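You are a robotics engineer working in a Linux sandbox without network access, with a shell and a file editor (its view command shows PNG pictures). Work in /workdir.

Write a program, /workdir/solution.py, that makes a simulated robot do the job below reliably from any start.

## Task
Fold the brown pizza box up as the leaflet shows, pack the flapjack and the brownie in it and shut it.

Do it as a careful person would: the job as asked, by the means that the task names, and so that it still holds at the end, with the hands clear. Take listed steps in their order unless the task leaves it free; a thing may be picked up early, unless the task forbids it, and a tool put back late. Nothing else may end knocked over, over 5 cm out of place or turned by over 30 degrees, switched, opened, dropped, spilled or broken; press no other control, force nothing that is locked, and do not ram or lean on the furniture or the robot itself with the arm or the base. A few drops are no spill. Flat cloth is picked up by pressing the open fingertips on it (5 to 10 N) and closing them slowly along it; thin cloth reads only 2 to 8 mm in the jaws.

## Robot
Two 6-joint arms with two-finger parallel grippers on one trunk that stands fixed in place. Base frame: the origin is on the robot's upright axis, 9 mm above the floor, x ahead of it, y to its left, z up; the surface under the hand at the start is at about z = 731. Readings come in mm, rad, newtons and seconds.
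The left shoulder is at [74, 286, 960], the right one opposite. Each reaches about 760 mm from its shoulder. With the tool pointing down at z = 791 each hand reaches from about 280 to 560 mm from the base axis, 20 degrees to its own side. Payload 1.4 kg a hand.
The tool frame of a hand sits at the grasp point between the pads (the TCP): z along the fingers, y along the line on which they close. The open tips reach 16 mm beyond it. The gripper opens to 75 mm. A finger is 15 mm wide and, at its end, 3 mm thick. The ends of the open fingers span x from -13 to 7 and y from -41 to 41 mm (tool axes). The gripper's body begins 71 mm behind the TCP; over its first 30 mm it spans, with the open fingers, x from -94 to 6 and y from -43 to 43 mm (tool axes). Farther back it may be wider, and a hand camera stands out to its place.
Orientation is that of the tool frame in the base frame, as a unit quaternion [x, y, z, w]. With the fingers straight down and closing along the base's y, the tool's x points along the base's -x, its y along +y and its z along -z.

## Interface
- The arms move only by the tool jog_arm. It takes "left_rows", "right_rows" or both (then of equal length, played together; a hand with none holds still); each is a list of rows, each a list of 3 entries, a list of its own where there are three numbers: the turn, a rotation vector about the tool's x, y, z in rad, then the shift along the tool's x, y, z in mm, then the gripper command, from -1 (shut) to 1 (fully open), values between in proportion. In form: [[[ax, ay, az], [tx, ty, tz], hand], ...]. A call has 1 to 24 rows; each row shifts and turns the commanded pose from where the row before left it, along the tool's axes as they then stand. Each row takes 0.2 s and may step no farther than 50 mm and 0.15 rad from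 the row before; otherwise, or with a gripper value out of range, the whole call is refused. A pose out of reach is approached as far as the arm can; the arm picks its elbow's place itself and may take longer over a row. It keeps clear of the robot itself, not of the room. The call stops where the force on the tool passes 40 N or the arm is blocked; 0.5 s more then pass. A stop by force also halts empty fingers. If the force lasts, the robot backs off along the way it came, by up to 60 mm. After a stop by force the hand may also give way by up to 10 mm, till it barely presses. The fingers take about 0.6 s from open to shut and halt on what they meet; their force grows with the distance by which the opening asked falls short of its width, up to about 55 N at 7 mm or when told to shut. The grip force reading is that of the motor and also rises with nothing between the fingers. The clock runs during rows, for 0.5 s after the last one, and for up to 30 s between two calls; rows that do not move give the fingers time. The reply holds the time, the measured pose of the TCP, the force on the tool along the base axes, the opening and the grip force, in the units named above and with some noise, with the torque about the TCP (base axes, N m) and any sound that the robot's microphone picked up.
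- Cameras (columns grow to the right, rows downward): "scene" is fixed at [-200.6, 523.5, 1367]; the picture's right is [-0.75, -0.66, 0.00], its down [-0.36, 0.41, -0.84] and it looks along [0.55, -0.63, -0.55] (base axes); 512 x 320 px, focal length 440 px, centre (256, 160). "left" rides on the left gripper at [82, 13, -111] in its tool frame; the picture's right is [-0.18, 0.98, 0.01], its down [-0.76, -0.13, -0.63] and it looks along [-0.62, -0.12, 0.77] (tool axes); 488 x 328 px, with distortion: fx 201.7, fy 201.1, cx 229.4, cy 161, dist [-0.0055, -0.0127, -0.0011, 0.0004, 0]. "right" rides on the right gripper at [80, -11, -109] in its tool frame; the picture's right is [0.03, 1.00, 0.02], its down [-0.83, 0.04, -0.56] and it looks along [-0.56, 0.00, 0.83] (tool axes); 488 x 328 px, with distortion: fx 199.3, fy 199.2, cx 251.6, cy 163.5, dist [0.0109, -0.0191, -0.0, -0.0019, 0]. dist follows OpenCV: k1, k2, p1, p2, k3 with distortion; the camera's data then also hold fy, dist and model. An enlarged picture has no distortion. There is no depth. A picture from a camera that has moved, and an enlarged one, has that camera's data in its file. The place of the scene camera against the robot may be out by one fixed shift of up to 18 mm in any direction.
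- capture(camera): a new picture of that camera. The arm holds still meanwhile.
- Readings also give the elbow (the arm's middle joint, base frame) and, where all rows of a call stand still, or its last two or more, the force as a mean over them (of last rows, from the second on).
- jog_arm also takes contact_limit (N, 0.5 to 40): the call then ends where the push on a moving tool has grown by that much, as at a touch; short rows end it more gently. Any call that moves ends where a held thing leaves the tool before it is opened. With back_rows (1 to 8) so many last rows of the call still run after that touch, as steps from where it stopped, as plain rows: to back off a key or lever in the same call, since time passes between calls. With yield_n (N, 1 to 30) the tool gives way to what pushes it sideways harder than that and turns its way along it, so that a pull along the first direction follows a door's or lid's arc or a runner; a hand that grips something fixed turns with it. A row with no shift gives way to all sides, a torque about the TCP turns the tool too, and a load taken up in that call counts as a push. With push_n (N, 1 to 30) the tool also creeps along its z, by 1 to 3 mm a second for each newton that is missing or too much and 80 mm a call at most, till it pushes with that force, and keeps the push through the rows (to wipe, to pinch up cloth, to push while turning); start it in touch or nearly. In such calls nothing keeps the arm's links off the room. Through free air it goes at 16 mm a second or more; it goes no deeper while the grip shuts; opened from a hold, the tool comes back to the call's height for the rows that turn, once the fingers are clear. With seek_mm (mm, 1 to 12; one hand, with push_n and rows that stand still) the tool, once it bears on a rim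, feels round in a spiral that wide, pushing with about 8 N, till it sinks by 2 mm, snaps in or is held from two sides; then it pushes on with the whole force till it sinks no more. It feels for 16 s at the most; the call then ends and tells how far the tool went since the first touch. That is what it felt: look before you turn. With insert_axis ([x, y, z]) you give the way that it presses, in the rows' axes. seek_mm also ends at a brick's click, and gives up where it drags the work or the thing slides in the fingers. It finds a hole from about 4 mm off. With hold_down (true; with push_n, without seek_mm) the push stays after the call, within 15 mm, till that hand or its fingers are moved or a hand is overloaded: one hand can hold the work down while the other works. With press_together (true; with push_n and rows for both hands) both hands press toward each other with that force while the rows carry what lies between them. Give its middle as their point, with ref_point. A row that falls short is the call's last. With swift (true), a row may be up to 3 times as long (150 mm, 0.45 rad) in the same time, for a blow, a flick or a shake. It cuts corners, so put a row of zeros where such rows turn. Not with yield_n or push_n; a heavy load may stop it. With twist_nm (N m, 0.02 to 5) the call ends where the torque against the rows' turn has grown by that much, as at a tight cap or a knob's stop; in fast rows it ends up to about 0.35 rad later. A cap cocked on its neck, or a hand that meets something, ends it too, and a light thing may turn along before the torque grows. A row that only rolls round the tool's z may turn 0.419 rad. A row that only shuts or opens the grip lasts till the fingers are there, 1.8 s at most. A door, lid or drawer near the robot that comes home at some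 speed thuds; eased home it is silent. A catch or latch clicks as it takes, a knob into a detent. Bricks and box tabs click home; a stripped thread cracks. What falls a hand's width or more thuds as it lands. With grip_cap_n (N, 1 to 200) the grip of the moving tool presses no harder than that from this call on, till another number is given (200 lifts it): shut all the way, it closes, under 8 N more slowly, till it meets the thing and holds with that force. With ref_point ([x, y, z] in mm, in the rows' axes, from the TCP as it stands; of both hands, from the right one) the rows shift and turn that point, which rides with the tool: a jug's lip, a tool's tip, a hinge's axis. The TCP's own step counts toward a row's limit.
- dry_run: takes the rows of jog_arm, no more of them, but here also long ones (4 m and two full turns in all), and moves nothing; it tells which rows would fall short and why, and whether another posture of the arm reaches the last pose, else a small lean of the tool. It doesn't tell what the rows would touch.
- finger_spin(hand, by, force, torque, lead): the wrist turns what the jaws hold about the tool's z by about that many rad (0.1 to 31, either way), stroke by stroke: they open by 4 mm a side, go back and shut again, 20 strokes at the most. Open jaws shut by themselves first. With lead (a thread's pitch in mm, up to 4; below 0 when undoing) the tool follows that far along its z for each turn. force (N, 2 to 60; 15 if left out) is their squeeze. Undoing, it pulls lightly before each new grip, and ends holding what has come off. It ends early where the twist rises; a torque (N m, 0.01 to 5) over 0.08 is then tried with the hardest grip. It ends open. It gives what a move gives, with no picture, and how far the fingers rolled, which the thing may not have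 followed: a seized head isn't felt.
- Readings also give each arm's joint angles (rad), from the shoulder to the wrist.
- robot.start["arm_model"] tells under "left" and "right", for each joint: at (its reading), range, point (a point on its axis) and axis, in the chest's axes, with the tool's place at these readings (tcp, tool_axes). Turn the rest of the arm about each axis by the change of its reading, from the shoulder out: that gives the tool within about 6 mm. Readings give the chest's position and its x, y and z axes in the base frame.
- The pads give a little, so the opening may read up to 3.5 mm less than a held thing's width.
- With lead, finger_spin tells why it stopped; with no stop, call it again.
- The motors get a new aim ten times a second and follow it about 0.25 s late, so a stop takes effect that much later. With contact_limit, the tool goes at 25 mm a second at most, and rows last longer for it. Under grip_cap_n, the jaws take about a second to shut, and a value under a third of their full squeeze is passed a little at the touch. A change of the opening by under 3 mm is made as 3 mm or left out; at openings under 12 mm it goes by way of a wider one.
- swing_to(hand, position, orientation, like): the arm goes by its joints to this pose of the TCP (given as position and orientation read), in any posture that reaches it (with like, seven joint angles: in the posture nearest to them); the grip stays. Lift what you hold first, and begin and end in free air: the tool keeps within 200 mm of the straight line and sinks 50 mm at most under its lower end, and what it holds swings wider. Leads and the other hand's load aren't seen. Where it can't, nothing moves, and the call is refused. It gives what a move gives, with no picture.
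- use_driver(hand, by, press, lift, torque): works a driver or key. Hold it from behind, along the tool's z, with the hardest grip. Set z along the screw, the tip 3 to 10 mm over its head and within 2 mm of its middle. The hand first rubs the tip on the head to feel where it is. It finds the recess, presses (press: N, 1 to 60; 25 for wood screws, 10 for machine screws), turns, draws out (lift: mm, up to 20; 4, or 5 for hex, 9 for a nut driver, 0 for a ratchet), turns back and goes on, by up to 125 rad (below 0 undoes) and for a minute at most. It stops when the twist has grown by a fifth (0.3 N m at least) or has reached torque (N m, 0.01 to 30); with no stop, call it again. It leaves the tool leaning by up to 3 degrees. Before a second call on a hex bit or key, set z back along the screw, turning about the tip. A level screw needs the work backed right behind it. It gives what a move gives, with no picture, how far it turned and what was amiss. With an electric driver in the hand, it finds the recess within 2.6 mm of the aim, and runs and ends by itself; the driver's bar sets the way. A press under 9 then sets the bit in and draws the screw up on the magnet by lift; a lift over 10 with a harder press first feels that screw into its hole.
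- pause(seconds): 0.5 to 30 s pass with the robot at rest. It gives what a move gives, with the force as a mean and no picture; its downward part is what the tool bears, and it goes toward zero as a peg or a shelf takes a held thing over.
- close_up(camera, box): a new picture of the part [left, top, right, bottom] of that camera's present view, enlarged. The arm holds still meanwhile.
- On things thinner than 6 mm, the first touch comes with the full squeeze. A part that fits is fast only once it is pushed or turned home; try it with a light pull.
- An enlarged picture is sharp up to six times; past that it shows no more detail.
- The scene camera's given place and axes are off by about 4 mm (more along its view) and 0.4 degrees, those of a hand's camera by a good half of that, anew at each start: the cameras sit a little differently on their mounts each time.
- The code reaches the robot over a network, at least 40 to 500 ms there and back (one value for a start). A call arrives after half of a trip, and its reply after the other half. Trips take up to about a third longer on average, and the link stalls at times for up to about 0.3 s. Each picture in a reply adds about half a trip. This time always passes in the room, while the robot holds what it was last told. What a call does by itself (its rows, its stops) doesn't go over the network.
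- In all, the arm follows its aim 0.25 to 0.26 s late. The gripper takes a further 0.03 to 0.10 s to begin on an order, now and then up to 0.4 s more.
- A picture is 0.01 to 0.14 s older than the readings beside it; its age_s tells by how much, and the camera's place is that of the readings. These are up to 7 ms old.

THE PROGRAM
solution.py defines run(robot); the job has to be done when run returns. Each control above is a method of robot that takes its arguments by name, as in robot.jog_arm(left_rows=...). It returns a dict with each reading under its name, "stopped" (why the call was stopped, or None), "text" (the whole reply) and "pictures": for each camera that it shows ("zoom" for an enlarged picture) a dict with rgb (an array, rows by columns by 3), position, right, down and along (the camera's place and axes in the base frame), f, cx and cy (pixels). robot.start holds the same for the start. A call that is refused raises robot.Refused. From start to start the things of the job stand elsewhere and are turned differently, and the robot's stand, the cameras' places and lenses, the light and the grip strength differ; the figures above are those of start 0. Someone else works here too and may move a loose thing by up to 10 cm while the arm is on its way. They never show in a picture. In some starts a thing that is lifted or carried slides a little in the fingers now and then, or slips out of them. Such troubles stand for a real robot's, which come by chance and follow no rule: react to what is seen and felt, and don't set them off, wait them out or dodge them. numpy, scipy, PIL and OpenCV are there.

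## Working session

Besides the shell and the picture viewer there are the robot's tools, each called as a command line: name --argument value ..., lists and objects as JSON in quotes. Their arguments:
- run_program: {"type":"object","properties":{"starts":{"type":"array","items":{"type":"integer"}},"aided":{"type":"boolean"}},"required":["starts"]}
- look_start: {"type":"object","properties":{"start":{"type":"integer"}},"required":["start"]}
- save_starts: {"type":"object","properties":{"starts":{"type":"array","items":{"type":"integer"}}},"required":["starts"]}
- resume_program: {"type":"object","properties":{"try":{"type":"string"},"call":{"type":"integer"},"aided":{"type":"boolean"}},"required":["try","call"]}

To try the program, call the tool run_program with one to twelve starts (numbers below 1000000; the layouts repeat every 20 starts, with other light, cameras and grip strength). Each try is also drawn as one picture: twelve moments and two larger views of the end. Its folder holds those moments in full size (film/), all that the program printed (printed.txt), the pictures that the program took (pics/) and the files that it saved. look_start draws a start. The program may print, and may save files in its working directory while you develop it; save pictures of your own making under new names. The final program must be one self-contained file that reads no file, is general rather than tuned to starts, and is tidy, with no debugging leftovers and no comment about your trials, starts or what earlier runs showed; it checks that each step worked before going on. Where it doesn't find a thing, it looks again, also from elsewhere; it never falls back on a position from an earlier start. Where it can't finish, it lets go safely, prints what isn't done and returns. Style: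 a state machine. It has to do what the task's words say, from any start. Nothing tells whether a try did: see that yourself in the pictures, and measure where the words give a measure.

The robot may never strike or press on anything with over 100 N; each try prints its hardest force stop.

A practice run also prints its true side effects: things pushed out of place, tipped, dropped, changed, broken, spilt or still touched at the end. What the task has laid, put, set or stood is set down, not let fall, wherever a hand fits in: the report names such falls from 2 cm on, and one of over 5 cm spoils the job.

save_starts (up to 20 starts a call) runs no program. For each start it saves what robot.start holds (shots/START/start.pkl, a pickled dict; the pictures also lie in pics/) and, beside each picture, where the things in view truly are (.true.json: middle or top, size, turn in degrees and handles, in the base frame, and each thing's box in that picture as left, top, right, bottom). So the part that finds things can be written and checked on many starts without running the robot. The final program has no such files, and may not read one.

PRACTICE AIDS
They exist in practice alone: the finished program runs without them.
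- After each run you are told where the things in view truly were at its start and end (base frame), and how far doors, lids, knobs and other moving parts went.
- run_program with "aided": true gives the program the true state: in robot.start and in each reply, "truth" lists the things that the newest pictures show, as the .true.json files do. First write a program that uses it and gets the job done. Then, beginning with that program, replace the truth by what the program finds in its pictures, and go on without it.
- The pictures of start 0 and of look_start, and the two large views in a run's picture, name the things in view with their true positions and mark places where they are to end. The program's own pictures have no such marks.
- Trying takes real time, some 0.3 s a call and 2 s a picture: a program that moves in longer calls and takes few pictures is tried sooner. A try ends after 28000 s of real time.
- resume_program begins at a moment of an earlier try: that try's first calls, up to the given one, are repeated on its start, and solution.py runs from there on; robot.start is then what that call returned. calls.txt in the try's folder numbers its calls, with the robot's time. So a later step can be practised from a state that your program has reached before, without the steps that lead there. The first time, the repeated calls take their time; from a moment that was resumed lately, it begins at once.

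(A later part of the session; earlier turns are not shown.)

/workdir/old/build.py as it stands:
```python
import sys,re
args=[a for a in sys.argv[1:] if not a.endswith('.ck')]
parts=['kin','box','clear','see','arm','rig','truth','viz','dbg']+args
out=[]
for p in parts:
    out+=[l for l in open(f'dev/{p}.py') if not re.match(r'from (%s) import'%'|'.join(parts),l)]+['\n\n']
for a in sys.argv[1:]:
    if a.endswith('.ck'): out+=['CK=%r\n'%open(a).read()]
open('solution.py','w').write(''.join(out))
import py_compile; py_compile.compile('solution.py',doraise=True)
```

```bash
cd /workdir && cat dev/dbg.py mock.py build.py
```

```text
from truth import *  #DEV
from viz import *  #DEV
from job import *  #DEV
import pickle, os, copy, time, zlib, base64, io, traceback
np.set_printoptions(precision=1, suppress=True, linewidth=200)
_DBG={'n':0,'txt':[],'robot':None,'rec':[],'base':0,'troubles':0}
CK=None; OPT={}
def now():
    R=_DBG['robot']; return _DBG['base']+len(R.log)-1 if R else 0
def debug(*a):
    _DBG['txt'].append(' '.join(map(str,('[%d]'%now(),)+a)))
    if _DBG['robot'] is None: print(_DBG['txt'][-1])
class Log:
    def __init__(s,robot): s.r=robot; s.start=robot.start; s.Refused=robot.Refused; s.log=[('start',{},robot.start)]; s.truth=truth_of(robot.start); s.t=0
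    def __getattr__(s,n):
        if n.startswith('__'): raise AttributeError(n)
        def f(**k):
            r=getattr(s.r,n)(**k); s.log.append((n,k,{**r,'pictures':{},'wall':time.time(),'cpu':time.process_time()})); s.truth=truth_of(r) or s.truth; s.t=r.get('time_s',s.t); return r
        return f
def _strip(o):
    if isinstance(o,dict): return {k:(np.zeros_like(v) if k=='rgb' else _strip(v)) for k,v in o.items()}
    return o
class _P(pickle.Pickler):
    def persistent_id(s,o):
        if isinstance(o,Log): return 'robot'
        if isinstance(o,type) and globals().get(o.__name__) is o and o.__module__==Log.__module__: return o.__name__
class _U(pickle.Unpickler):
    def persistent_load(s,p): return _DBG['robot'] if p=='robot' else globals()[p]
def save(state,name):
    R=_DBG['robot']
    if R is None: return
    f=io.BytesIO(); _P(f).dump((state,_strip(R.start),now(),_DBG.get('B0')))
    open('%s_%d.ck'%(name,now()),'wb').write(base64.b64encode(zlib.compress(f.getvalue())))
def restore():
    R=_DBG['robot']
    if CK is None: return None
    state,start,_DBG['base'],_DBG['B0']=_U(io.BytesIO(zlib.decompress(base64.b64decode(CK)))).load()
    if R: R.start=start
    return state
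class Stop(Exception): pass
def turn_begins(job):
    R=_DBG['robot']; name=job.STATES[job.state][0]
    debug('==',name,job.turns,'t=%.0f'%(R.t if R else 0))
    if job.board is not None: save(job,name)
    if job.turns>OPT.get('turns',99): raise Stop
def stage_done(job):
    snap(job.rig,(0,-60,30),300,job.STATES[job.state-1][0])
    if job.STATES[job.state-1][0]==OPT.get('until'): raise Stop
def troubled(e):
    debug('! TROUBLE',str(e)[:200],[f.name for f in traceback.extract_tb(e.__traceback__)[1:]]); _DBG['troubles']+=1
    if _DBG['troubles']>OPT.get('troubles',6): raise Stop
def run(robot):
    robot=_DBG['robot']=Log(robot)
    try: main(robot)
    except Stop: pass
    finally:
        L=robot.log; debug('end t=%.0f wall=%.0f cpu=%.0f'%(robot.t,L[-1][2]['wall']-L[1][2]['wall'],L[-1][2]['cpu']),time.strftime('%H:%M:%S',time.gmtime(L[1][2]['wall'])))
        pickle.dump(L,open('log.pkl','wb')); open('debug.txt','w').write('\n'.join(_DBG['txt'])+'\n')
        for k in range(0,len(_DBG['rec']),16): pickle.dump(_DBG['rec'][k:k+16],open('rec%02d.pkl'%(k//16),'wb'))
def main(robot):
    job=restore() or Job(robot)
    if 'only' in OPT: job.STATES=[s for s in Job.STATES if s[0] in OPT['only'].split(',')]
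    if CK: job.turns=0
    if 'do' in OPT: exec(OPT['do'])
    job.run()
def truth():
    R=_DBG['robot']; t=R.truth if R else {}
    return true_box(t) if 'floor' in t else (None,{n:x['now'] for n,x in t.items() if 'now' in x})
def record(rig,picture,*args,kind='box'):
    R=_DBG['robot']; P={k:v for k,v in picture.items() if k not in('log','free','drawn','bars')}
    _DBG['rec'].append(dict(kind=kind,call=now(),picture=P,args=copy.deepcopy(args),truth=R.truth,box=rig.box()))
def place_of(B): return np.r_[B[:2,3],np.degrees(np.arctan2(B[1,0],B[0,0]))]
def report(rig,arm,picture,base,bent):
    B,ang=truth(); m=lambda f:'%d/%.2f'%(len(f.match),f.match.mean() if len(f.match) else 0)
    A=' '.join('%s %.0f(%.0f)'%(n,a,ang.get(n,np.nan)) for n,a in bent.angles.items() if n in rig.former or abs(a-ang.get(n,a))>4)
    debug('look' if not rig.former else 'seen',arm.side[0],m(base),'%.2f'%base.weakest,m(bent) if rig.former else '','d',np.degrees(np.linalg.norm(base.shift[:3])).round(1),np.linalg.norm(base.shift[3:]).round(1),place_of(rig.box()).round(),'' if B is None else (place_of(B)-place_of(rig.box())).round(),A)
def bar_error(rig,top):
    t=_DBG['robot'].truth; B=truth()[0]; B=_DBG['Bl']=_DBG.get('Bl') if B is None else B
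    E=[]
    for n in ('flapjack','brownie'):
        if n in t and B is not None:
            d=inverse(inverse(rig.box())@top)@inverse(B)@lying(*t[n]['centre'][:2],np.radians(t[n]['yaw']),t[n]['centre'][2]+10)
            E.append((np.linalg.norm(d[:3,3]),n,np.r_[d[:3,3],(place_of(d)[2]+90)%180-90]))
    return '%s %s'%min(E)[1:] if E else ''
def snap(rig,P,w=60,tag=''):
    if not _DBG['robot']: return
    s=rig.robot.start['pictures']['scene']; P=apply(rig.box(),P); c=apply(inverse(camera_frame(s)),P)
    x,y=to_pixels(s,c); w=w*s['f']/c[2]
    try: r=rig.robot.close_up(camera='scene',box=[max(0,int(x-w)),max(0,int(y-w*.625)),min(512,int(x+w)),min(320,int(y+w*.625))])
    except rig.robot.Refused: return
    im=r['pictures']['zoom']['rgb'][...,::-1]; im=(255*(im/255.)**.8).astype('uint8'); cv2.putText(im,'%d %s'%(now(),tag),(5,20),0,.6,(255,0,0),2); cv2.imwrite('sn%04d.jpg'%now(),im)
def tell(rig,tag='',arm=None):
    if not _DBG['robot']: return
    B,ang=truth(); o=[watch(rig)]
    if B is not None: o+=['box',(place_of(B)-place_of(rig.box())).round(),'tilt',_DBG['robot'].truth['floor'].get('tilt')]
    if arm is not None:
        I=inverse(rig.box()); o+=['tip',apply(I@arm.pose(),TIP),'err',apply(I@arm.pose(),TIP)-apply(I@arm.goal(),TIP),'F',(I[:3,:3]@arm.force).round(),'w',arm.width]
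    debug(tag,*o)
def watch(rig):
    if not _DBG['robot']: return ''
    ang=truth()[1]; names=list(rig.former)
    if 'top' in names: names+=['side+','side-','front ear+','front ear-']
    if 'lid' in names: names+=['wing+','wing-']
    return ' '.join(('%.1f' if OPT.get('fine') else '%.0f')%ang.get(n,np.nan) for n in names)
def slow(rig,arm,stance,ways):
    if not _DBG['robot'] or not OPT.get('fine'): return ways
    steps=arm.lines(ways); I=inverse(stance.axes()); B0=truth()[0]
    n=OPT['fine']
    for i in range(-n,len(steps),n):
        if i>=0: rig.play({arm:steps[i:i+n]},rest=0)
        T=I@arm.pose(); r=_DBG['robot'].log[-1][2]; B=truth()[0]
        debug('  fine in',apply(T,stance.finger(arm.width,-1)),'out',apply(T,stance.finger(arm.width,1))[:2],'F',(I[:3,:3]@arm.force).round(),'w',arm.width,'g',r[arm.side+'_gripper_force'],'box',(I[:3,:3]@(B-B0)[:3,3])[::2],watch(rig))
        if OPT.get('zoom') and arm.width>53:
            x,y=to_pixels(rig.robot.start['pictures'][arm.side],apply(inverse(arm.lens),stance.finger(arm.width,1)))
            im=rig.robot.close_up(camera=arm.side,box=[int(x-30),int(y-20),int(x+30),int(y+20)])['pictures']['zoom']['rgb'][...,::-1]
            cv2.imwrite('sn%04d.jpg'%now(),(255*(im/255.)**.6).astype('uint8'))
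    return []
def pry_test(job,name,cases):
    rig=job.rig; arm=rig.right; st=Stance(rig,name); depth=depth_of(name)
    approach(rig,arm,st.way((depth-69,3),3,75,which=-1))
    A=lambda:truth()[1].get(name,np.nan)
    def stroke(G,load,lean0,top):
        foot=(depth+8-75,CARD)
        if A()>.25: rig.go(arm,st.way((foot[0]-16,10),0,75,which=-1,step=12),st.way((foot[0]-16,3),3,75,(0,-10),which=-1),st.way((foot[0]-16,12),0,75,which=-1,step=12))
        def rolled(angle,span):
            reach=on_panel(depth,angle)-(depth-span,CARD)
            return st.way(foot,-np.degrees(np.arctan2(reach[1],reach[0])),np.linalg.norm(reach),load,-1,opening=50,step=4.5)
        rig.go(arm,st.way((foot[0],10),4,75,which=-1,step=12)); rig.trim(arm)
        rig.go(arm,st.way(foot,lean0,75,which=-1,step=3),st.way(foot,lean0,75,(0,load[1]),-1,step=8)); a0=A(); B0=truth()[0]
        rig.go(arm,st.way(foot,lean0-.5,69,load,-1,opening=50,step=100),rest=5,grip_cap_n=G)
        span=arm.width; out=[]; g=lambda:_DBG['robot'].log[-1][2]['right_gripper_force']
        for a in np.r_[6,11:26:2.]:
            rig.go(arm,rolled(a,span),rest=0)
            if arm.width<53: break
            out.append('%.1f/%.1f/%.0f/%.0f'%(A(),arm.width,g(),(truth()[0]-B0)[0,3]))
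            if A()>top: break
        held=arm.width>53
        if held: rig.go(arm,rolled(0,span),st.way(foot,3,span,(0,-6),-1,opening=50,step=12))
        rig.go(arm,st.way((foot[0],8),3,75,which=-1,step=20),st.way((foot[0],12),3,75,which=-1))
        B=truth()[0]; M=B@inverse(B0); M[:3,3]+=(np.eye(3)-M[:3,:3])@(rig.box()-B0)[:3,3]; M=M@rig.box(); rig.box_moved(1,.01,[*M[:2,3],np.arctan2(M[1,0],M[0,0])])
        debug(G,load,lean0,'from %.1f span'%a0,span,'HELD' if held else 'slip',out[-3:],'rest %.1f'%A(),'moved',(B-B0)[:2,3])
    for case in cases: stroke(*case)
    rig.lift_off(arm)
    raise Stop
"""Ideal-physics mock: mock.py [starts] ; imported by feasibility scripts"""
import sys,pickle,json,runpy,traceback,os,numpy as np
os.system('python3 build.py -o /tmp/mock_sol_%d.py'%os.getpid())
G=runpy.run_path('/tmp/mock_sol_%d.py'%os.getpid()); g=G['main'].__globals__; os.remove('/tmp/mock_sol_%d.py'%os.getpid())
class Mock:
    class Refused(Exception): pass
    def __init__(s,i):
        s.start=pickle.load(open(f'shots/{i}/start.pkl','rb')); t={}
        for c in ('scene','right','left'): t.update({x['name']:x for x in json.load(open(f'shots/{i}/pics/000_{c}.true.json'))['things']})
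        s.T=g['truth_of']({'truth':list(t.values())})
N=[0]; WORST=[]; VERB=[True]
def send(self,rows,rest=1,**o):
    N[0]+=max(map(len,rows.values()))+rest+3
    for a,r in rows.items(): a.aim=r[-1][0]
    S=[g['arm_spheres'](a,a.wanted,a.opening) for a in self.arms]; d=(g['sphere_gap'](*S),min(40-g['trunk_lack'](g['arm_spheres'](a,a.aim,a.opening))/1.5 for a in self.arms))
    d+=(min(a.chain.margin(a.aim) for a in self.arms),); WORST.append(d)
    if VERB[0] and (d[0]<10 or d[1]<29 or d[2]<.03): print('close: hands %.0f trunk %.0f margin %.2f'%d,[f.name for f in traceback.extract_stack()[3:-2]])
    for a in self.arms: a.q=a.wanted.copy(); a.width=a.opening if a.opening else 51
    if self.left.push[2]<-29: self.heard='click'
R=g['Rig']; R.send=send; R.reset=R.trim=R.wait=lambda *a,**k:0
def take_in(rig,*a): rig.former={}; return True
R.take_in=take_in; g['take_picture']=g['record']=g['fingertip_picture']=g['bar_error']=lambda *a,**k:0
g['find_lens']=lambda arm,p:arm.lens[:3,3].copy()
def put(rig,x,y,yaw):
    rig.places=[np.array([x,y,yaw],float)]
def find_box(rig):
    B=g['true_box'](rig.robot.T)[0]; put(rig,*B[:2,3],np.arctan2(B[1,0],B[0,0]))
    for a in rig.arms: a.errors[5]=740-B[2,3]
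    next(g['overviews'](rig,rig.right,[(340,-210)],400))
def find_board(rig):
    next(g['overviews'](rig,rig.left,[(370,160)],400))
    T=rig.robot.T; b=T.get('tray bake board') or dict(centre=np.mean([T[n]['centre'] for n in('flapjack','brownie')],0).tolist(),size=[180,200],yaw=-90); return g['cv2'].boxPoints((b['centre'][:2],b['size'][:2],b['yaw']))
def find_bars(rig,board):
    if not hasattr(rig,'bars'): rig.bars=[g['lying'](*b['centre'][:2],np.radians(b['yaw']),770) for b in (rig.robot.T[n] for n in('flapjack','brownie'))]
    assert len(list(g['overviews'](rig,rig.left,[board.mean(0),rig.box()[:2,3]+(0,20)],300)))==2
    return rig.bars
PB=g['pack_bar']
def pack_bar(rig,bar,slot): PB(rig,bar,slot); bar[:]=rig.box()@g['lying'](slot,-2,np.pi/2,23)
g.update(find_box=find_box,find_board=find_board,find_bars=find_bars,pack_bar=pack_bar,fit_bar=lambda p,c,b:(b,1))
D=g['debug']; LACK=[]
def debug(*a):
    if a[0]=='! choose': LACK.append(a[3])
    if a[0]=='! travel': LACK.append(a[2]-8)
    if VERB[0] and (isinstance(a[0],list) or (str(a[0]).startswith('!') and (VERB[0]>1 or a[0]!='! choose' or a[3]>8))): D(*a,[f.name for f in traceback.extract_stack()[4:-2]])
g['debug']=debug; g['OPT']['troubles']=0
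if __name__=='__main__':
    VERB[0]=1+('-v' in sys.argv)
    for i in filter(str.isdigit,sys.argv[1:]):
        N[0]=0
        try: g['main'](Mock(int(i))); print(i,'ok',N[0]*.2,'s')
        except g['Stop']: print(i,'stopped')
"""build.py [final] [x.ck] [key=value ...] [-o file]"""
import sys,re,ast
args=sys.argv[1:]; final='final' in args
name=args[args.index('-o')+1] if '-o' in args else 'solution.py'
parts=['kin','box','clear','see','arm','belief','rig','look','fold','pack','job']+([] if final else ['truth','viz','dbg'])
TITLES=dict(kin='Poses and kinematics',box='The blank and the cameras',clear='Room for the arms',see='Finding things in pictures',arm='One arm',
  belief='What is known',rig='Both arms',look='Looking',fold='Folding strokes',pack='Packing',job='The job')
imports=set(); out=[]
for p in parts:
    body=[]
    for l in open(f'dev/{p}.py'):
        if re.match(r'from \w+ import \*  #DEV',l) or (final and l.rstrip().endswith('#DEV')): continue
        if re.match(r'(import|from) ',l): imports.add(l); continue
        body.append(l)
    out.append('# '+'-'*4+' %s '%TITLES.get(p,p)+'-'*4+'\n\n'+''.join(body).strip('\n')+'\n')
std=lambda l:not re.search('numpy|scipy|cv2',l)
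key=lambda l:(l.startswith('from'),l)
text=open('dev/head.txt').read()+''.join(sorted(filter(std,imports),key=key))+'\n'+''.join(sorted((l for l in imports if not std(l)),key=key))+'\n\n'+'\n\n'.join(out)
text=re.sub(r'\n\n\n+(?= )','\n\n',text)
for a in args:
    if a.endswith('.ck'): text+='CK=%r\n'%open(a).read(); print('resume at call',re.search(r'(\d+)\.ck',a)[1])
    elif '=' in a:
        k,v=a.split('=',1); text+='OPT[%r]=%r\n'%(k,int(v) if v.isdigit() else v)
ast.parse(text); open(name,'w').write(text)
```

```bash
cd /workdir && cat dev/see.py feas.py
```

```text
from box import *  #DEV
from scipy import ndimage
from scipy.linalg import block_diag
from collections import namedtuple

PIECE = 18.0
GREEN, BLUE = 1, 2


def box_lines():
    """Short pieces of all lines of the card: (panel, kind, end, end, outward direction)."""
    lines = []
    for name, (parent, point, way, outline) in PANELS.items():
        corners = np.array(outline, float)
        spin = np.sign(cv2.contourArea(corners.astype(np.float32), True))
        hinges = [(n, np.array(p[1]), np.array(p[2])) for n, p in PANELS.items() if name in (n, p[0]) and p[0]]
        for a, b in zip(corners, np.roll(corners, -1, 0)):
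            out = unit([b[1] - a[1], a[0] - b[0]]) * spin
            on = [n for n, p, d in hinges if abs((a - p) @ d) < 0.1 and abs((b - p) @ d) < 0.1]
            if on == [name]:
                lines.append((name, "crease", a, b, out))
            elif not on:
                lines.append((name, "edge", a, b, out))
    for s in (1, -1):
        lines.append(("floor", "slot", np.array([29.0 * s, 84.8]), np.array([66.0 * s, 84.8]), np.array([0, 1.0])))
    pieces = []
    for name, kind, a, b, out in lines:
        count = int(np.linalg.norm(b - a) / PIECE + 0.45)
        stops = np.linspace(a, b, count + 1)
        pieces += [(name, kind, p, q, out) for p, q in zip(stops[:-1], stops[1:])]
    return pieces


LINES = box_lines()


def hidden(points, eye, frames):
    """Which points of the box have a panel between them and the eye."""
    covered = np.zeros(len(points), bool)
    for name, T in frames.items():
        back = inverse(T)
        local, origin = apply(back, points), apply(back, eye)
        face = CARD if origin[2] > CARD / 2 else 0.0
        behind = (local[:, 2] - face) * np.sign(origin[2] - face) < -0.3
        outline = np.array(PANELS[name][3], np.float32)
        for i in np.flatnonzero(behind & ~covered):
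            hit = origin + (local[i] - origin) * (face - origin[2]) / (local[i, 2] - origin[2])
            covered[i] = cv2.pointPolygonTest(outline, (float(hit[0]), float(hit[1])), True) > 0.2
    return covered


def visible_lines(angles, eye, panels=PANELS):
    """The pieces that an eye (in the box's axes) should see: panel, dark line or not, and ends on the blank."""
    frames = panel_frames(angles)
    eyes = {name: apply(inverse(T), eye) for name, T in frames.items()}
    found, middles = [], []
    for name, kind, a, b, out in (line for line in LINES if line[0] in panels):
        view = unit(eyes[name] - [*(a + b) / 2, CARD / 2])
        height, dark = (CARD if view[2] > 0 else 0.0), True
        if kind == "crease":
            bent = angles.get(name, 0.0)
            if bent > 25:
                height, dark = CARD / 2, False
        elif kind == "edge":
            u, v = (a + b) / 2
            cut = 86 < abs(u) < 91 and FLOOR_V < abs(v) < 141 and abs(out[0]) > 0.9
            flat = abs(angles.get("side+" if u > 0 else "side-", 0)) + abs(angles.get("front" if v > 0 else "back", 0)) < 8
            if cut and flat:
                if "ear" not in name:
                    continue
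                a, b = a + 1.4 * out, b + 1.4 * out
            elif view[:2] @ out > 0.25:
                height = CARD / 2
            else:
                dark = False
        found.append((name, dark, np.array([[*a, height], [*b, height]])))
        middle = apply(frames[name], [*(a + b) / 2, height])
        middles.append(middle + unit(eye - middle) * (5.0 if kind == "crease" else 0.5))
    covered = hidden(np.array(middles), eye, frames)
    return [piece for piece, gone in zip(found, covered) if not gone]


def folded(pieces, angles):
    """The pieces' ends in the box's axes."""
    frames = panel_frames(angles)
    return np.array([apply(frames[name], ends) for name, _, ends in pieces]).reshape(-1, 2, 3)


def prepare(picture):
    """Adds a logarithmic colour picture and a mask of what is neither gripper nor border."""
    rgb = picture["rgb"].astype(np.float32)
    smooth = cv2.GaussianBlur(rgb, (0, 0), 1.0)
    level = np.percentile(smooth[..., 0], 75)
    warmth = (smooth[..., 0] - smooth[..., 2]) / (smooth[..., 0] + 12)
    grey = (smooth[..., 0] < 0.16 * level) | ((smooth[..., 0] < 0.5 * level) & (warmth < 0.2))
    grey = cv2.morphologyEx(grey.astype(np.uint8), cv2.MORPH_OPEN, np.ones((5, 5)))
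    picture["free"] = 1.0 - cv2.dilate(grey, np.ones((9, 9))).astype(np.float32)
    picture["log"] = np.log(rgb + 12)
    return picture


def line_responses(picture, ends, dark, widths, reach):
    """For each piece, how much the picture looks like its line at each sideways offset (half pixels)."""
    along = ends[:, 1] - ends[:, 0]
    normal = unit(along[:, ::-1] * [1, -1])
    pad = 16
    offsets = np.arange(-2 * reach - pad, 2 * reach + pad + 1) / 2
    shares = np.linspace(0.08, 0.92, 12)
    grid = (ends[:, None, None, 0] + shares[None, :, None, None] * along[:, None, None]
            + offsets[None, None, :, None] * normal[:, None, None]).astype(np.float32)
    flat = grid.reshape(-1, len(offsets), 2)
    strips = cv2.remap(picture["log"], flat, None, cv2.INTER_LINEAR, borderMode=cv2.BORDER_REPLICATE)
    profiles = strips.reshape(len(ends), len(shares), -1, 3).mean(1)
    free = cv2.remap(picture["free"], flat, None, cv2.INTER_NEAREST).reshape(len(ends), len(shares), -1).mean(1) > 0.9
    responses = np.zeros(free.shape)
    for i, profile in enumerate(profiles):
        sigma = np.clip(0.9 * widths[i], 1.8, 7.0)
        ridge = ndimage.gaussian_filter1d(profile.mean(1) - profile.mean(), sigma, order=2) * sigma ** 2 * 2.5
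        if dark[i]:
            strength = np.maximum(ridge, 0)
        else:
            slope = ndimage.gaussian_filter1d(profile, 2.0, axis=0, order=1) * 5.0
            grey = slope.mean(1)
            strength = np.sqrt(grey ** 2 + 4 * ((slope - grey[:, None]) ** 2).sum(1))
        peaks = (strength >= np.roll(strength, 1)) & (strength > np.roll(strength, -1)) & free[i]
        near = ndimage.maximum_filter1d(strength * free[i], 17)
        responses[i] = peaks * strength ** 2 / (strength ** 2 + 0.05 ** 2) * strength / (near + 1e-6)
    return responses[:, pad:-pad], free[:, pad:-pad]


def fit_lines(picture, dark, place, prior, rounds=3):
    """Fits parameters so that the pieces, put before the camera by place(parameters), lie on the picture's lines.

    The parameters are 0 with covariance prior beforehand. Gives them with their covariance and each piece's match.
    """
    rng = np.random.default_rng(0)
    count = len(prior)
    x, spread = np.zeros(count), prior
    weight = np.linalg.inv(prior)
    steps = 0.02 * np.sqrt(np.diag(prior))
    match, seen = np.zeros(len(dark)), np.zeros(len(dark), bool)
    size = picture["rgb"].shape[1::-1]
    for _ in range(rounds):
        points = place(x)
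        ends = to_pixels(picture, points)
        middle = ends.mean(1)
        use = ((points[..., 2].min(1) > 40) & (np.linalg.norm(ends[:, 1] - ends[:, 0], axis=1) > 3)
               & (middle > -10).all(1) & (middle < np.add(size, 10)).all(1))
        if use.sum() < 3:
            return x, prior, match * 0, seen
        ends, middle = ends[use], middle[use]
        shifts = np.stack([(to_pixels(picture, place(x + d)[use]).mean(1) - middle) / d.sum()
                           for d in np.diag(steps)], -1)
        normal = unit((ends[:, 1] - ends[:, 0])[:, ::-1] * [1, -1])
        A = np.einsum("ni,nij->nj", normal, shifts)
        scatter = np.sqrt(np.einsum("ni,ij,nj->n", A, spread, A))
        reach = int(np.clip(3 * np.percentile(scatter, 90), 8, 90))
        scale = picture["f"] / points[use].mean(1)[:, 2]
        peaks, free = line_responses(picture, ends, dark[use], CARD * scale, reach)
        rows = np.arange(len(A))
        noise = np.hypot(0.5, 0.6 * scale)
        shift, cover = np.zeros(count), spread
        while True:
            blur = max(np.median(np.sqrt(np.einsum("ni,ij,nj->n", A, cover, A))) / 4, np.median(noise))
            lags = np.arange(-int(5 * blur), int(5 * blur) + 1) / 2
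            ridge = np.exp(ndimage.grey_dilation(np.log(peaks + 1e-3), structure=[-0.5 * (lags / blur) ** 2]))
            ridge = np.where(free, ridge, np.maximum(ridge, 0.15))
            tries = rng.multivariate_normal(shift, cover, 3000)
            columns = np.clip(np.rint(2 * (tries @ A.T + reach)).astype(int), 0, 4 * reach)
            score = ridge[rows, columns].sum(1) - 0.25 * np.einsum("ki,ij,kj->k", tries + x, weight, tries + x)
            best = tries[np.argsort(score)[-60:]]
            shift, cover = best[-15:].mean(0), 0.6 * np.cov(best.T).reshape(count, count) + 0.15 * cover
            if blur <= np.median(noise):
                break
        offsets = np.arange(-2 * reach, 2 * reach + 1) / 2
        for slack in (3.0, 2.5, 2.0, 1.5, 1.5):
            likely = peaks * np.exp(-0.5 * ((offsets - (A @ shift)[:, None]) / (slack * noise[:, None])) ** 2)
            strength = likely.max(1)
            W = A.T * strength / (2 * noise ** 2)
            covariance = np.linalg.inv(W @ A + weight)
            shift = covariance @ (W @ offsets[likely.argmax(1)] - weight @ x)
        x = x + shift
        spread = 0.12 * spread + 6 * covariance
        match[:], seen[:] = 0, False
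        match[use] = strength
        seen[use] = free[rows, np.clip(np.rint(2 * (A @ shift + reach)).astype(int), 0, 4 * reach)]
    return x, covariance, match, seen


Fit = namedtuple("Fit", "shift covariance angles match weakest")


def fit_box(picture, hand, lens, prior, angles, spreads, panels):
    """Fits the hand's pose in the box's axes, and the creases that have a spread, to the lines of some panels.
    Gives also each seen piece's match, and the mean match of those that run across or along the box, if less."""
    pieces = visible_lines(angles, (hand @ lens)[:3, 3], panels)

    def shape(x):
        return {**angles, **{name: angles[name] + change for name, change in zip(spreads, x[6:])}}

    def place(x):
        return apply(inverse(hand @ shifted(x) @ lens), folded(pieces, shape(x)))

    x, covariance, match, seen = fit_lines(picture, np.array([dark for _, dark, _ in pieces]), place,
                                           block_diag(prior, *np.square(list(spreads.values()))))
    picture.setdefault('drawn', []).append((place(x)[seen], match[seen], shape(x)))  #DEV
    ways = unit(np.diff(folded(pieces, shape(x))[seen], axis=1)[:, 0])[:, :2] ** 2
    return Fit(x[:6], covariance[:6, :6], shape(x), match[seen], (match[seen] @ ways / (ways.sum(0) + 1)).min())


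def measure_box(picture, hand, lens, prior, angles, former, rigid):
    """Fits the panels that have not been worked on, and then the creases that stood at their former angles and
    were bent toward the given ones. Gives both fits."""
    moved = carried_by(former)
    spreads = {name: 7.0 if name in former else 2.5 for name in CREASES
               if name in former or (angles[name] and name not in rigid)}
    base = fit_box(picture, hand, lens, prior, angles, {name: spreads[name] for name in spreads if name not in moved},
                   [name for name in PANELS if name not in moved])
    if not former:
        return base, base
    count = int(max(abs(angles[name] - former[name]) for name in former) / 12) + 3
    guesses = [{name: former[name] + share * (angles[name] - former[name]) for name in former}
               for share in np.linspace(0, 1.15, count)]
    fits = [fit_box(picture, hand @ shifted(base.shift), lens, 4 * base.covariance, {**base.angles, **guess},
                    {name: spreads[name] for name in spreads if name in moved}, moved) for guess in guesses]
    return base, max(fits, key=lambda fit: (fit.match - 0.3).sum())


def edge_maps(picture):
    """For each of 12 directions, how clearly a line runs that way through each pixel."""
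    smooth = cv2.GaussianBlur(picture["log"], (0, 0), 0.8)
    slopes = cv2.Sobel(smooth, cv2.CV_32F, 0, 1) - 1j * cv2.Sobel(smooth, cv2.CV_32F, 1, 0)
    aligned, energy = (ndimage.gaussian_filter(part.sum(2), 1.8) for part in (slopes ** 2, np.abs(slopes) ** 2))
    aligned /= energy + 0.3 * ndimage.gaussian_filter(energy, 7) + np.percentile(energy, 30)
    return np.array([np.maximum((aligned * np.exp(-2j * np.pi * k / 12)).real, 0) ** 2 for k in range(12)], np.float32)


def search(picture, camera, ends, xs, ys, yaws, count):
    """The likeliest places (x, y, yaw) on a grid for a thing whose lines have these ends, best first."""
    step = xs[1] - xs[0]
    slack = 2 * int(0.7 * step * picture["f"] / (camera[2, 3] - ends[..., 2].mean()) + 0.5) + 1
    maps = np.pad(ndimage.maximum_filter(edge_maps(picture), (1, slack, slack)), ((0,), (1,), (1,)))
    maps[:, 1:-1, 1:-1] -= ndimage.uniform_filter(maps, (1, 41, 41))[:, 1:-1, 1:-1] / 2
    view = inverse(camera)
    grid = np.stack(np.meshgrid(xs, ys, 0, indexing="ij"), -1) @ view[:3, :3].T
    scores = []
    for yaw in yaws:
        a, b = (to_pixels(picture, (grid + apply(view @ frame(turn([0, 0, yaw])), ends[:, k])).astype(np.float32))
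                for k in (0, 1))
        way = np.rint(np.arctan2(*(b - a).T[::-1]).T * 12 / np.pi).astype(int) % 12
        spot = np.clip((a + b) / 2 + 1.5, 0, np.array(maps.shape[:0:-1]) - 1).astype(int)
        scores.append(maps[way, spot[..., 1], spot[..., 0]].mean(-1))
    scores = np.array(scores)
    peaks = np.argwhere(scores == ndimage.maximum_filter(scores, 5))
    peaks = peaks[np.argsort(-scores[tuple(peaks.T)])[:count]]
    search.scores = scores[tuple(peaks.T)]  #DEV
    return [np.array([xs[i], ys[j], yaws[k]]) for k, i, j in peaks]


def top_view(picture, image, camera, plane, xs, ys):
    """An image that belongs to the picture, sampled on a grid in a plane."""
    grid = apply(inverse(camera) @ plane, np.stack(np.broadcast_arrays(xs[:, None], ys, 0), -1))
    return cv2.remap(image, to_pixels(picture, grid).astype(np.float32), None, cv2.INTER_LINEAR)


def redness(picture, against=GREEN):
    """How much redder than wood and card each pixel is, against another colour."""
    smooth = cv2.GaussianBlur(np.log(picture["rgb"].astype(np.float32) + 6), (0, 0), 1.5)
    red = smooth[..., 0] - smooth[..., against]
    return red - np.median(red[smooth[..., 0] >= np.percentile(smooth[..., 0], 60)])


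def speckle(picture):
    """Fine texture without a direction, in units of that of wood and card."""
    green = picture["log"][..., 1]
    slopes = cv2.Sobel(green, cv2.CV_32F, 0, 1) + 1j * cv2.Sobel(green, cv2.CV_32F, 1, 0)
    aligned, energy = (ndimage.gaussian_filter(part, 1.5) for part in (slopes ** 2, np.abs(slopes) ** 2))
    grain = np.sqrt(np.maximum(energy - np.abs(aligned), 1e-6))
    return grain / np.median(grain[green >= np.percentile(green, 60)])


BAR = np.array([125.0, 52.0, 20.0])
BAR_CORNERS = np.array([[1, 1, 0], [-1, 1, 0], [-1, -1, 0], [1, -1, 0]]) * BAR / 2
BAR_RIM = np.array([[a + (b - a) * k / 5, a + (b - a) * (k + 1) / 5]
                    for a, b in zip(BAR_CORNERS, np.roll(BAR_CORNERS, -1, 0)) for k in range(5)])


def fit_bar(picture, camera, top):
    """Moves the frame of a bar's top face onto the picture's lines. Gives it with how much it looks like a bar."""
    def moved(x):
        return top @ frame(turn([0, 0, x[3]]), x[:3])

    x, _, match, _ = fit_lines({**picture, "free": np.ones_like(picture["free"])}, np.zeros(len(BAR_RIM), bool),
                               lambda x: apply(inverse(camera) @ moved(x), BAR_RIM), np.diag([3, 3, 0.5, 0.04]) ** 2, 2)
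    face = (moved(x), np.linspace(-55, 55, 40), np.linspace(-19, 19, 14))
    red, rough = (np.percentile(top_view(picture, image(picture), camera, *face), 15) for image in (redness, speckle))
    picture.setdefault('bars', []).append((moved(x), match, red, rough))  #DEV
    return moved(x), match.mean() * np.clip(rough / 2.5, 0, 1) * np.clip(3 + red / 0.08, 0, 1)
"""feasibility maps: feas.py step..."""
from mock import *
import itertools
VERB[0]=0
S={'side+':80,'side-':80}; EARS={e+' ear'+k:78 for e in('front','back') for k in '+-'}; LK={**S,**EARS,**g['LOCKED']}; W={**LK,'wing+':94,'wing-':94}; ALL={**W,'flap':60}
def bend(n,to):
    def f(r): g['pry_up'](r,r.right,n,17); r.former={}; g['bend_over'](r,r.right,n,*g['GRIPS'][n],to,0)
    return f
ear=lambda n:lambda r:g['tuck_ear'](r,r.left if 'front' in n else r.right,n,150)
def front(r): g['pry_up'](r,r.right,'inner',17); g['lift_front'](r); g['raise_front'](r)
def back(r): g['lift_lid'](r); g['raise_back'](r)
STEPS={'side+':({},bend('side+',147)),'side-':({'side+':80},bend('side-',147)),'be+':(S,ear('back ear+')),'be-':(S,ear('back ear-')),
 'fe+':({**S,'back ear+':78,'back ear-':78},ear('front ear+')),'fe-':({**S,**EARS,'front ear-':0},ear('front ear-')),'front':({**S,**EARS},front),
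 'lock':({**S,**EARS,'front':58,'top':20,'inner':22},g['roll_and_lock']),'wing+':(LK,bend('wing+',165)),'wing-':({**LK,'wing+':94},bend('wing-',165)),'flap':(W,bend('flap',132)),
 'back':(ALL,back),'shut':({**ALL,'back':33,'lid':22},g['shut_lid'])}
def test(step,x,y,yaw):
    m=Mock(9); r=g['Rig'](m); put(r,x,y,np.radians(yaw)); r.angles.update(STEPS[step][0]); LACK[:]=[0]; WORST[:]=[]
    for a in r.arms: a.q=g['PARKED'].copy(); a.let_be()
    try: STEPS[step][1](r)
    except g['Trouble'] as e:
        if VERB[0]: print(e)
        return '  - '
    w=np.min(WORST,0); return '%3.0f%s'%(max(LACK),'h' if w[0]<8 else 't' if w[1]<32 else 'm' if w[2]<.02 else ' ')
if __name__=='__main__':
  if sys.argv[1]=='one': VERB[0]=2; print(test(sys.argv[2],*map(float,sys.argv[3:6]))); sys.exit()
  xs=(335,350,365,380,395); yaws=eval(os.environ.get('YAW','(-12,0,12)'))
  for step in sys.argv[1:]:
    ys=(-50,-80,-95,-110) if list(STEPS).index(step)>6 else (-120,-160,-200,-230)
    print(step,'x',xs,'yaw',yaws)
    for y in ys: print('%5d'%y,' |'.join(''.join(test(step,x,y,a) for x in xs) for a in yaws),flush=True)
```

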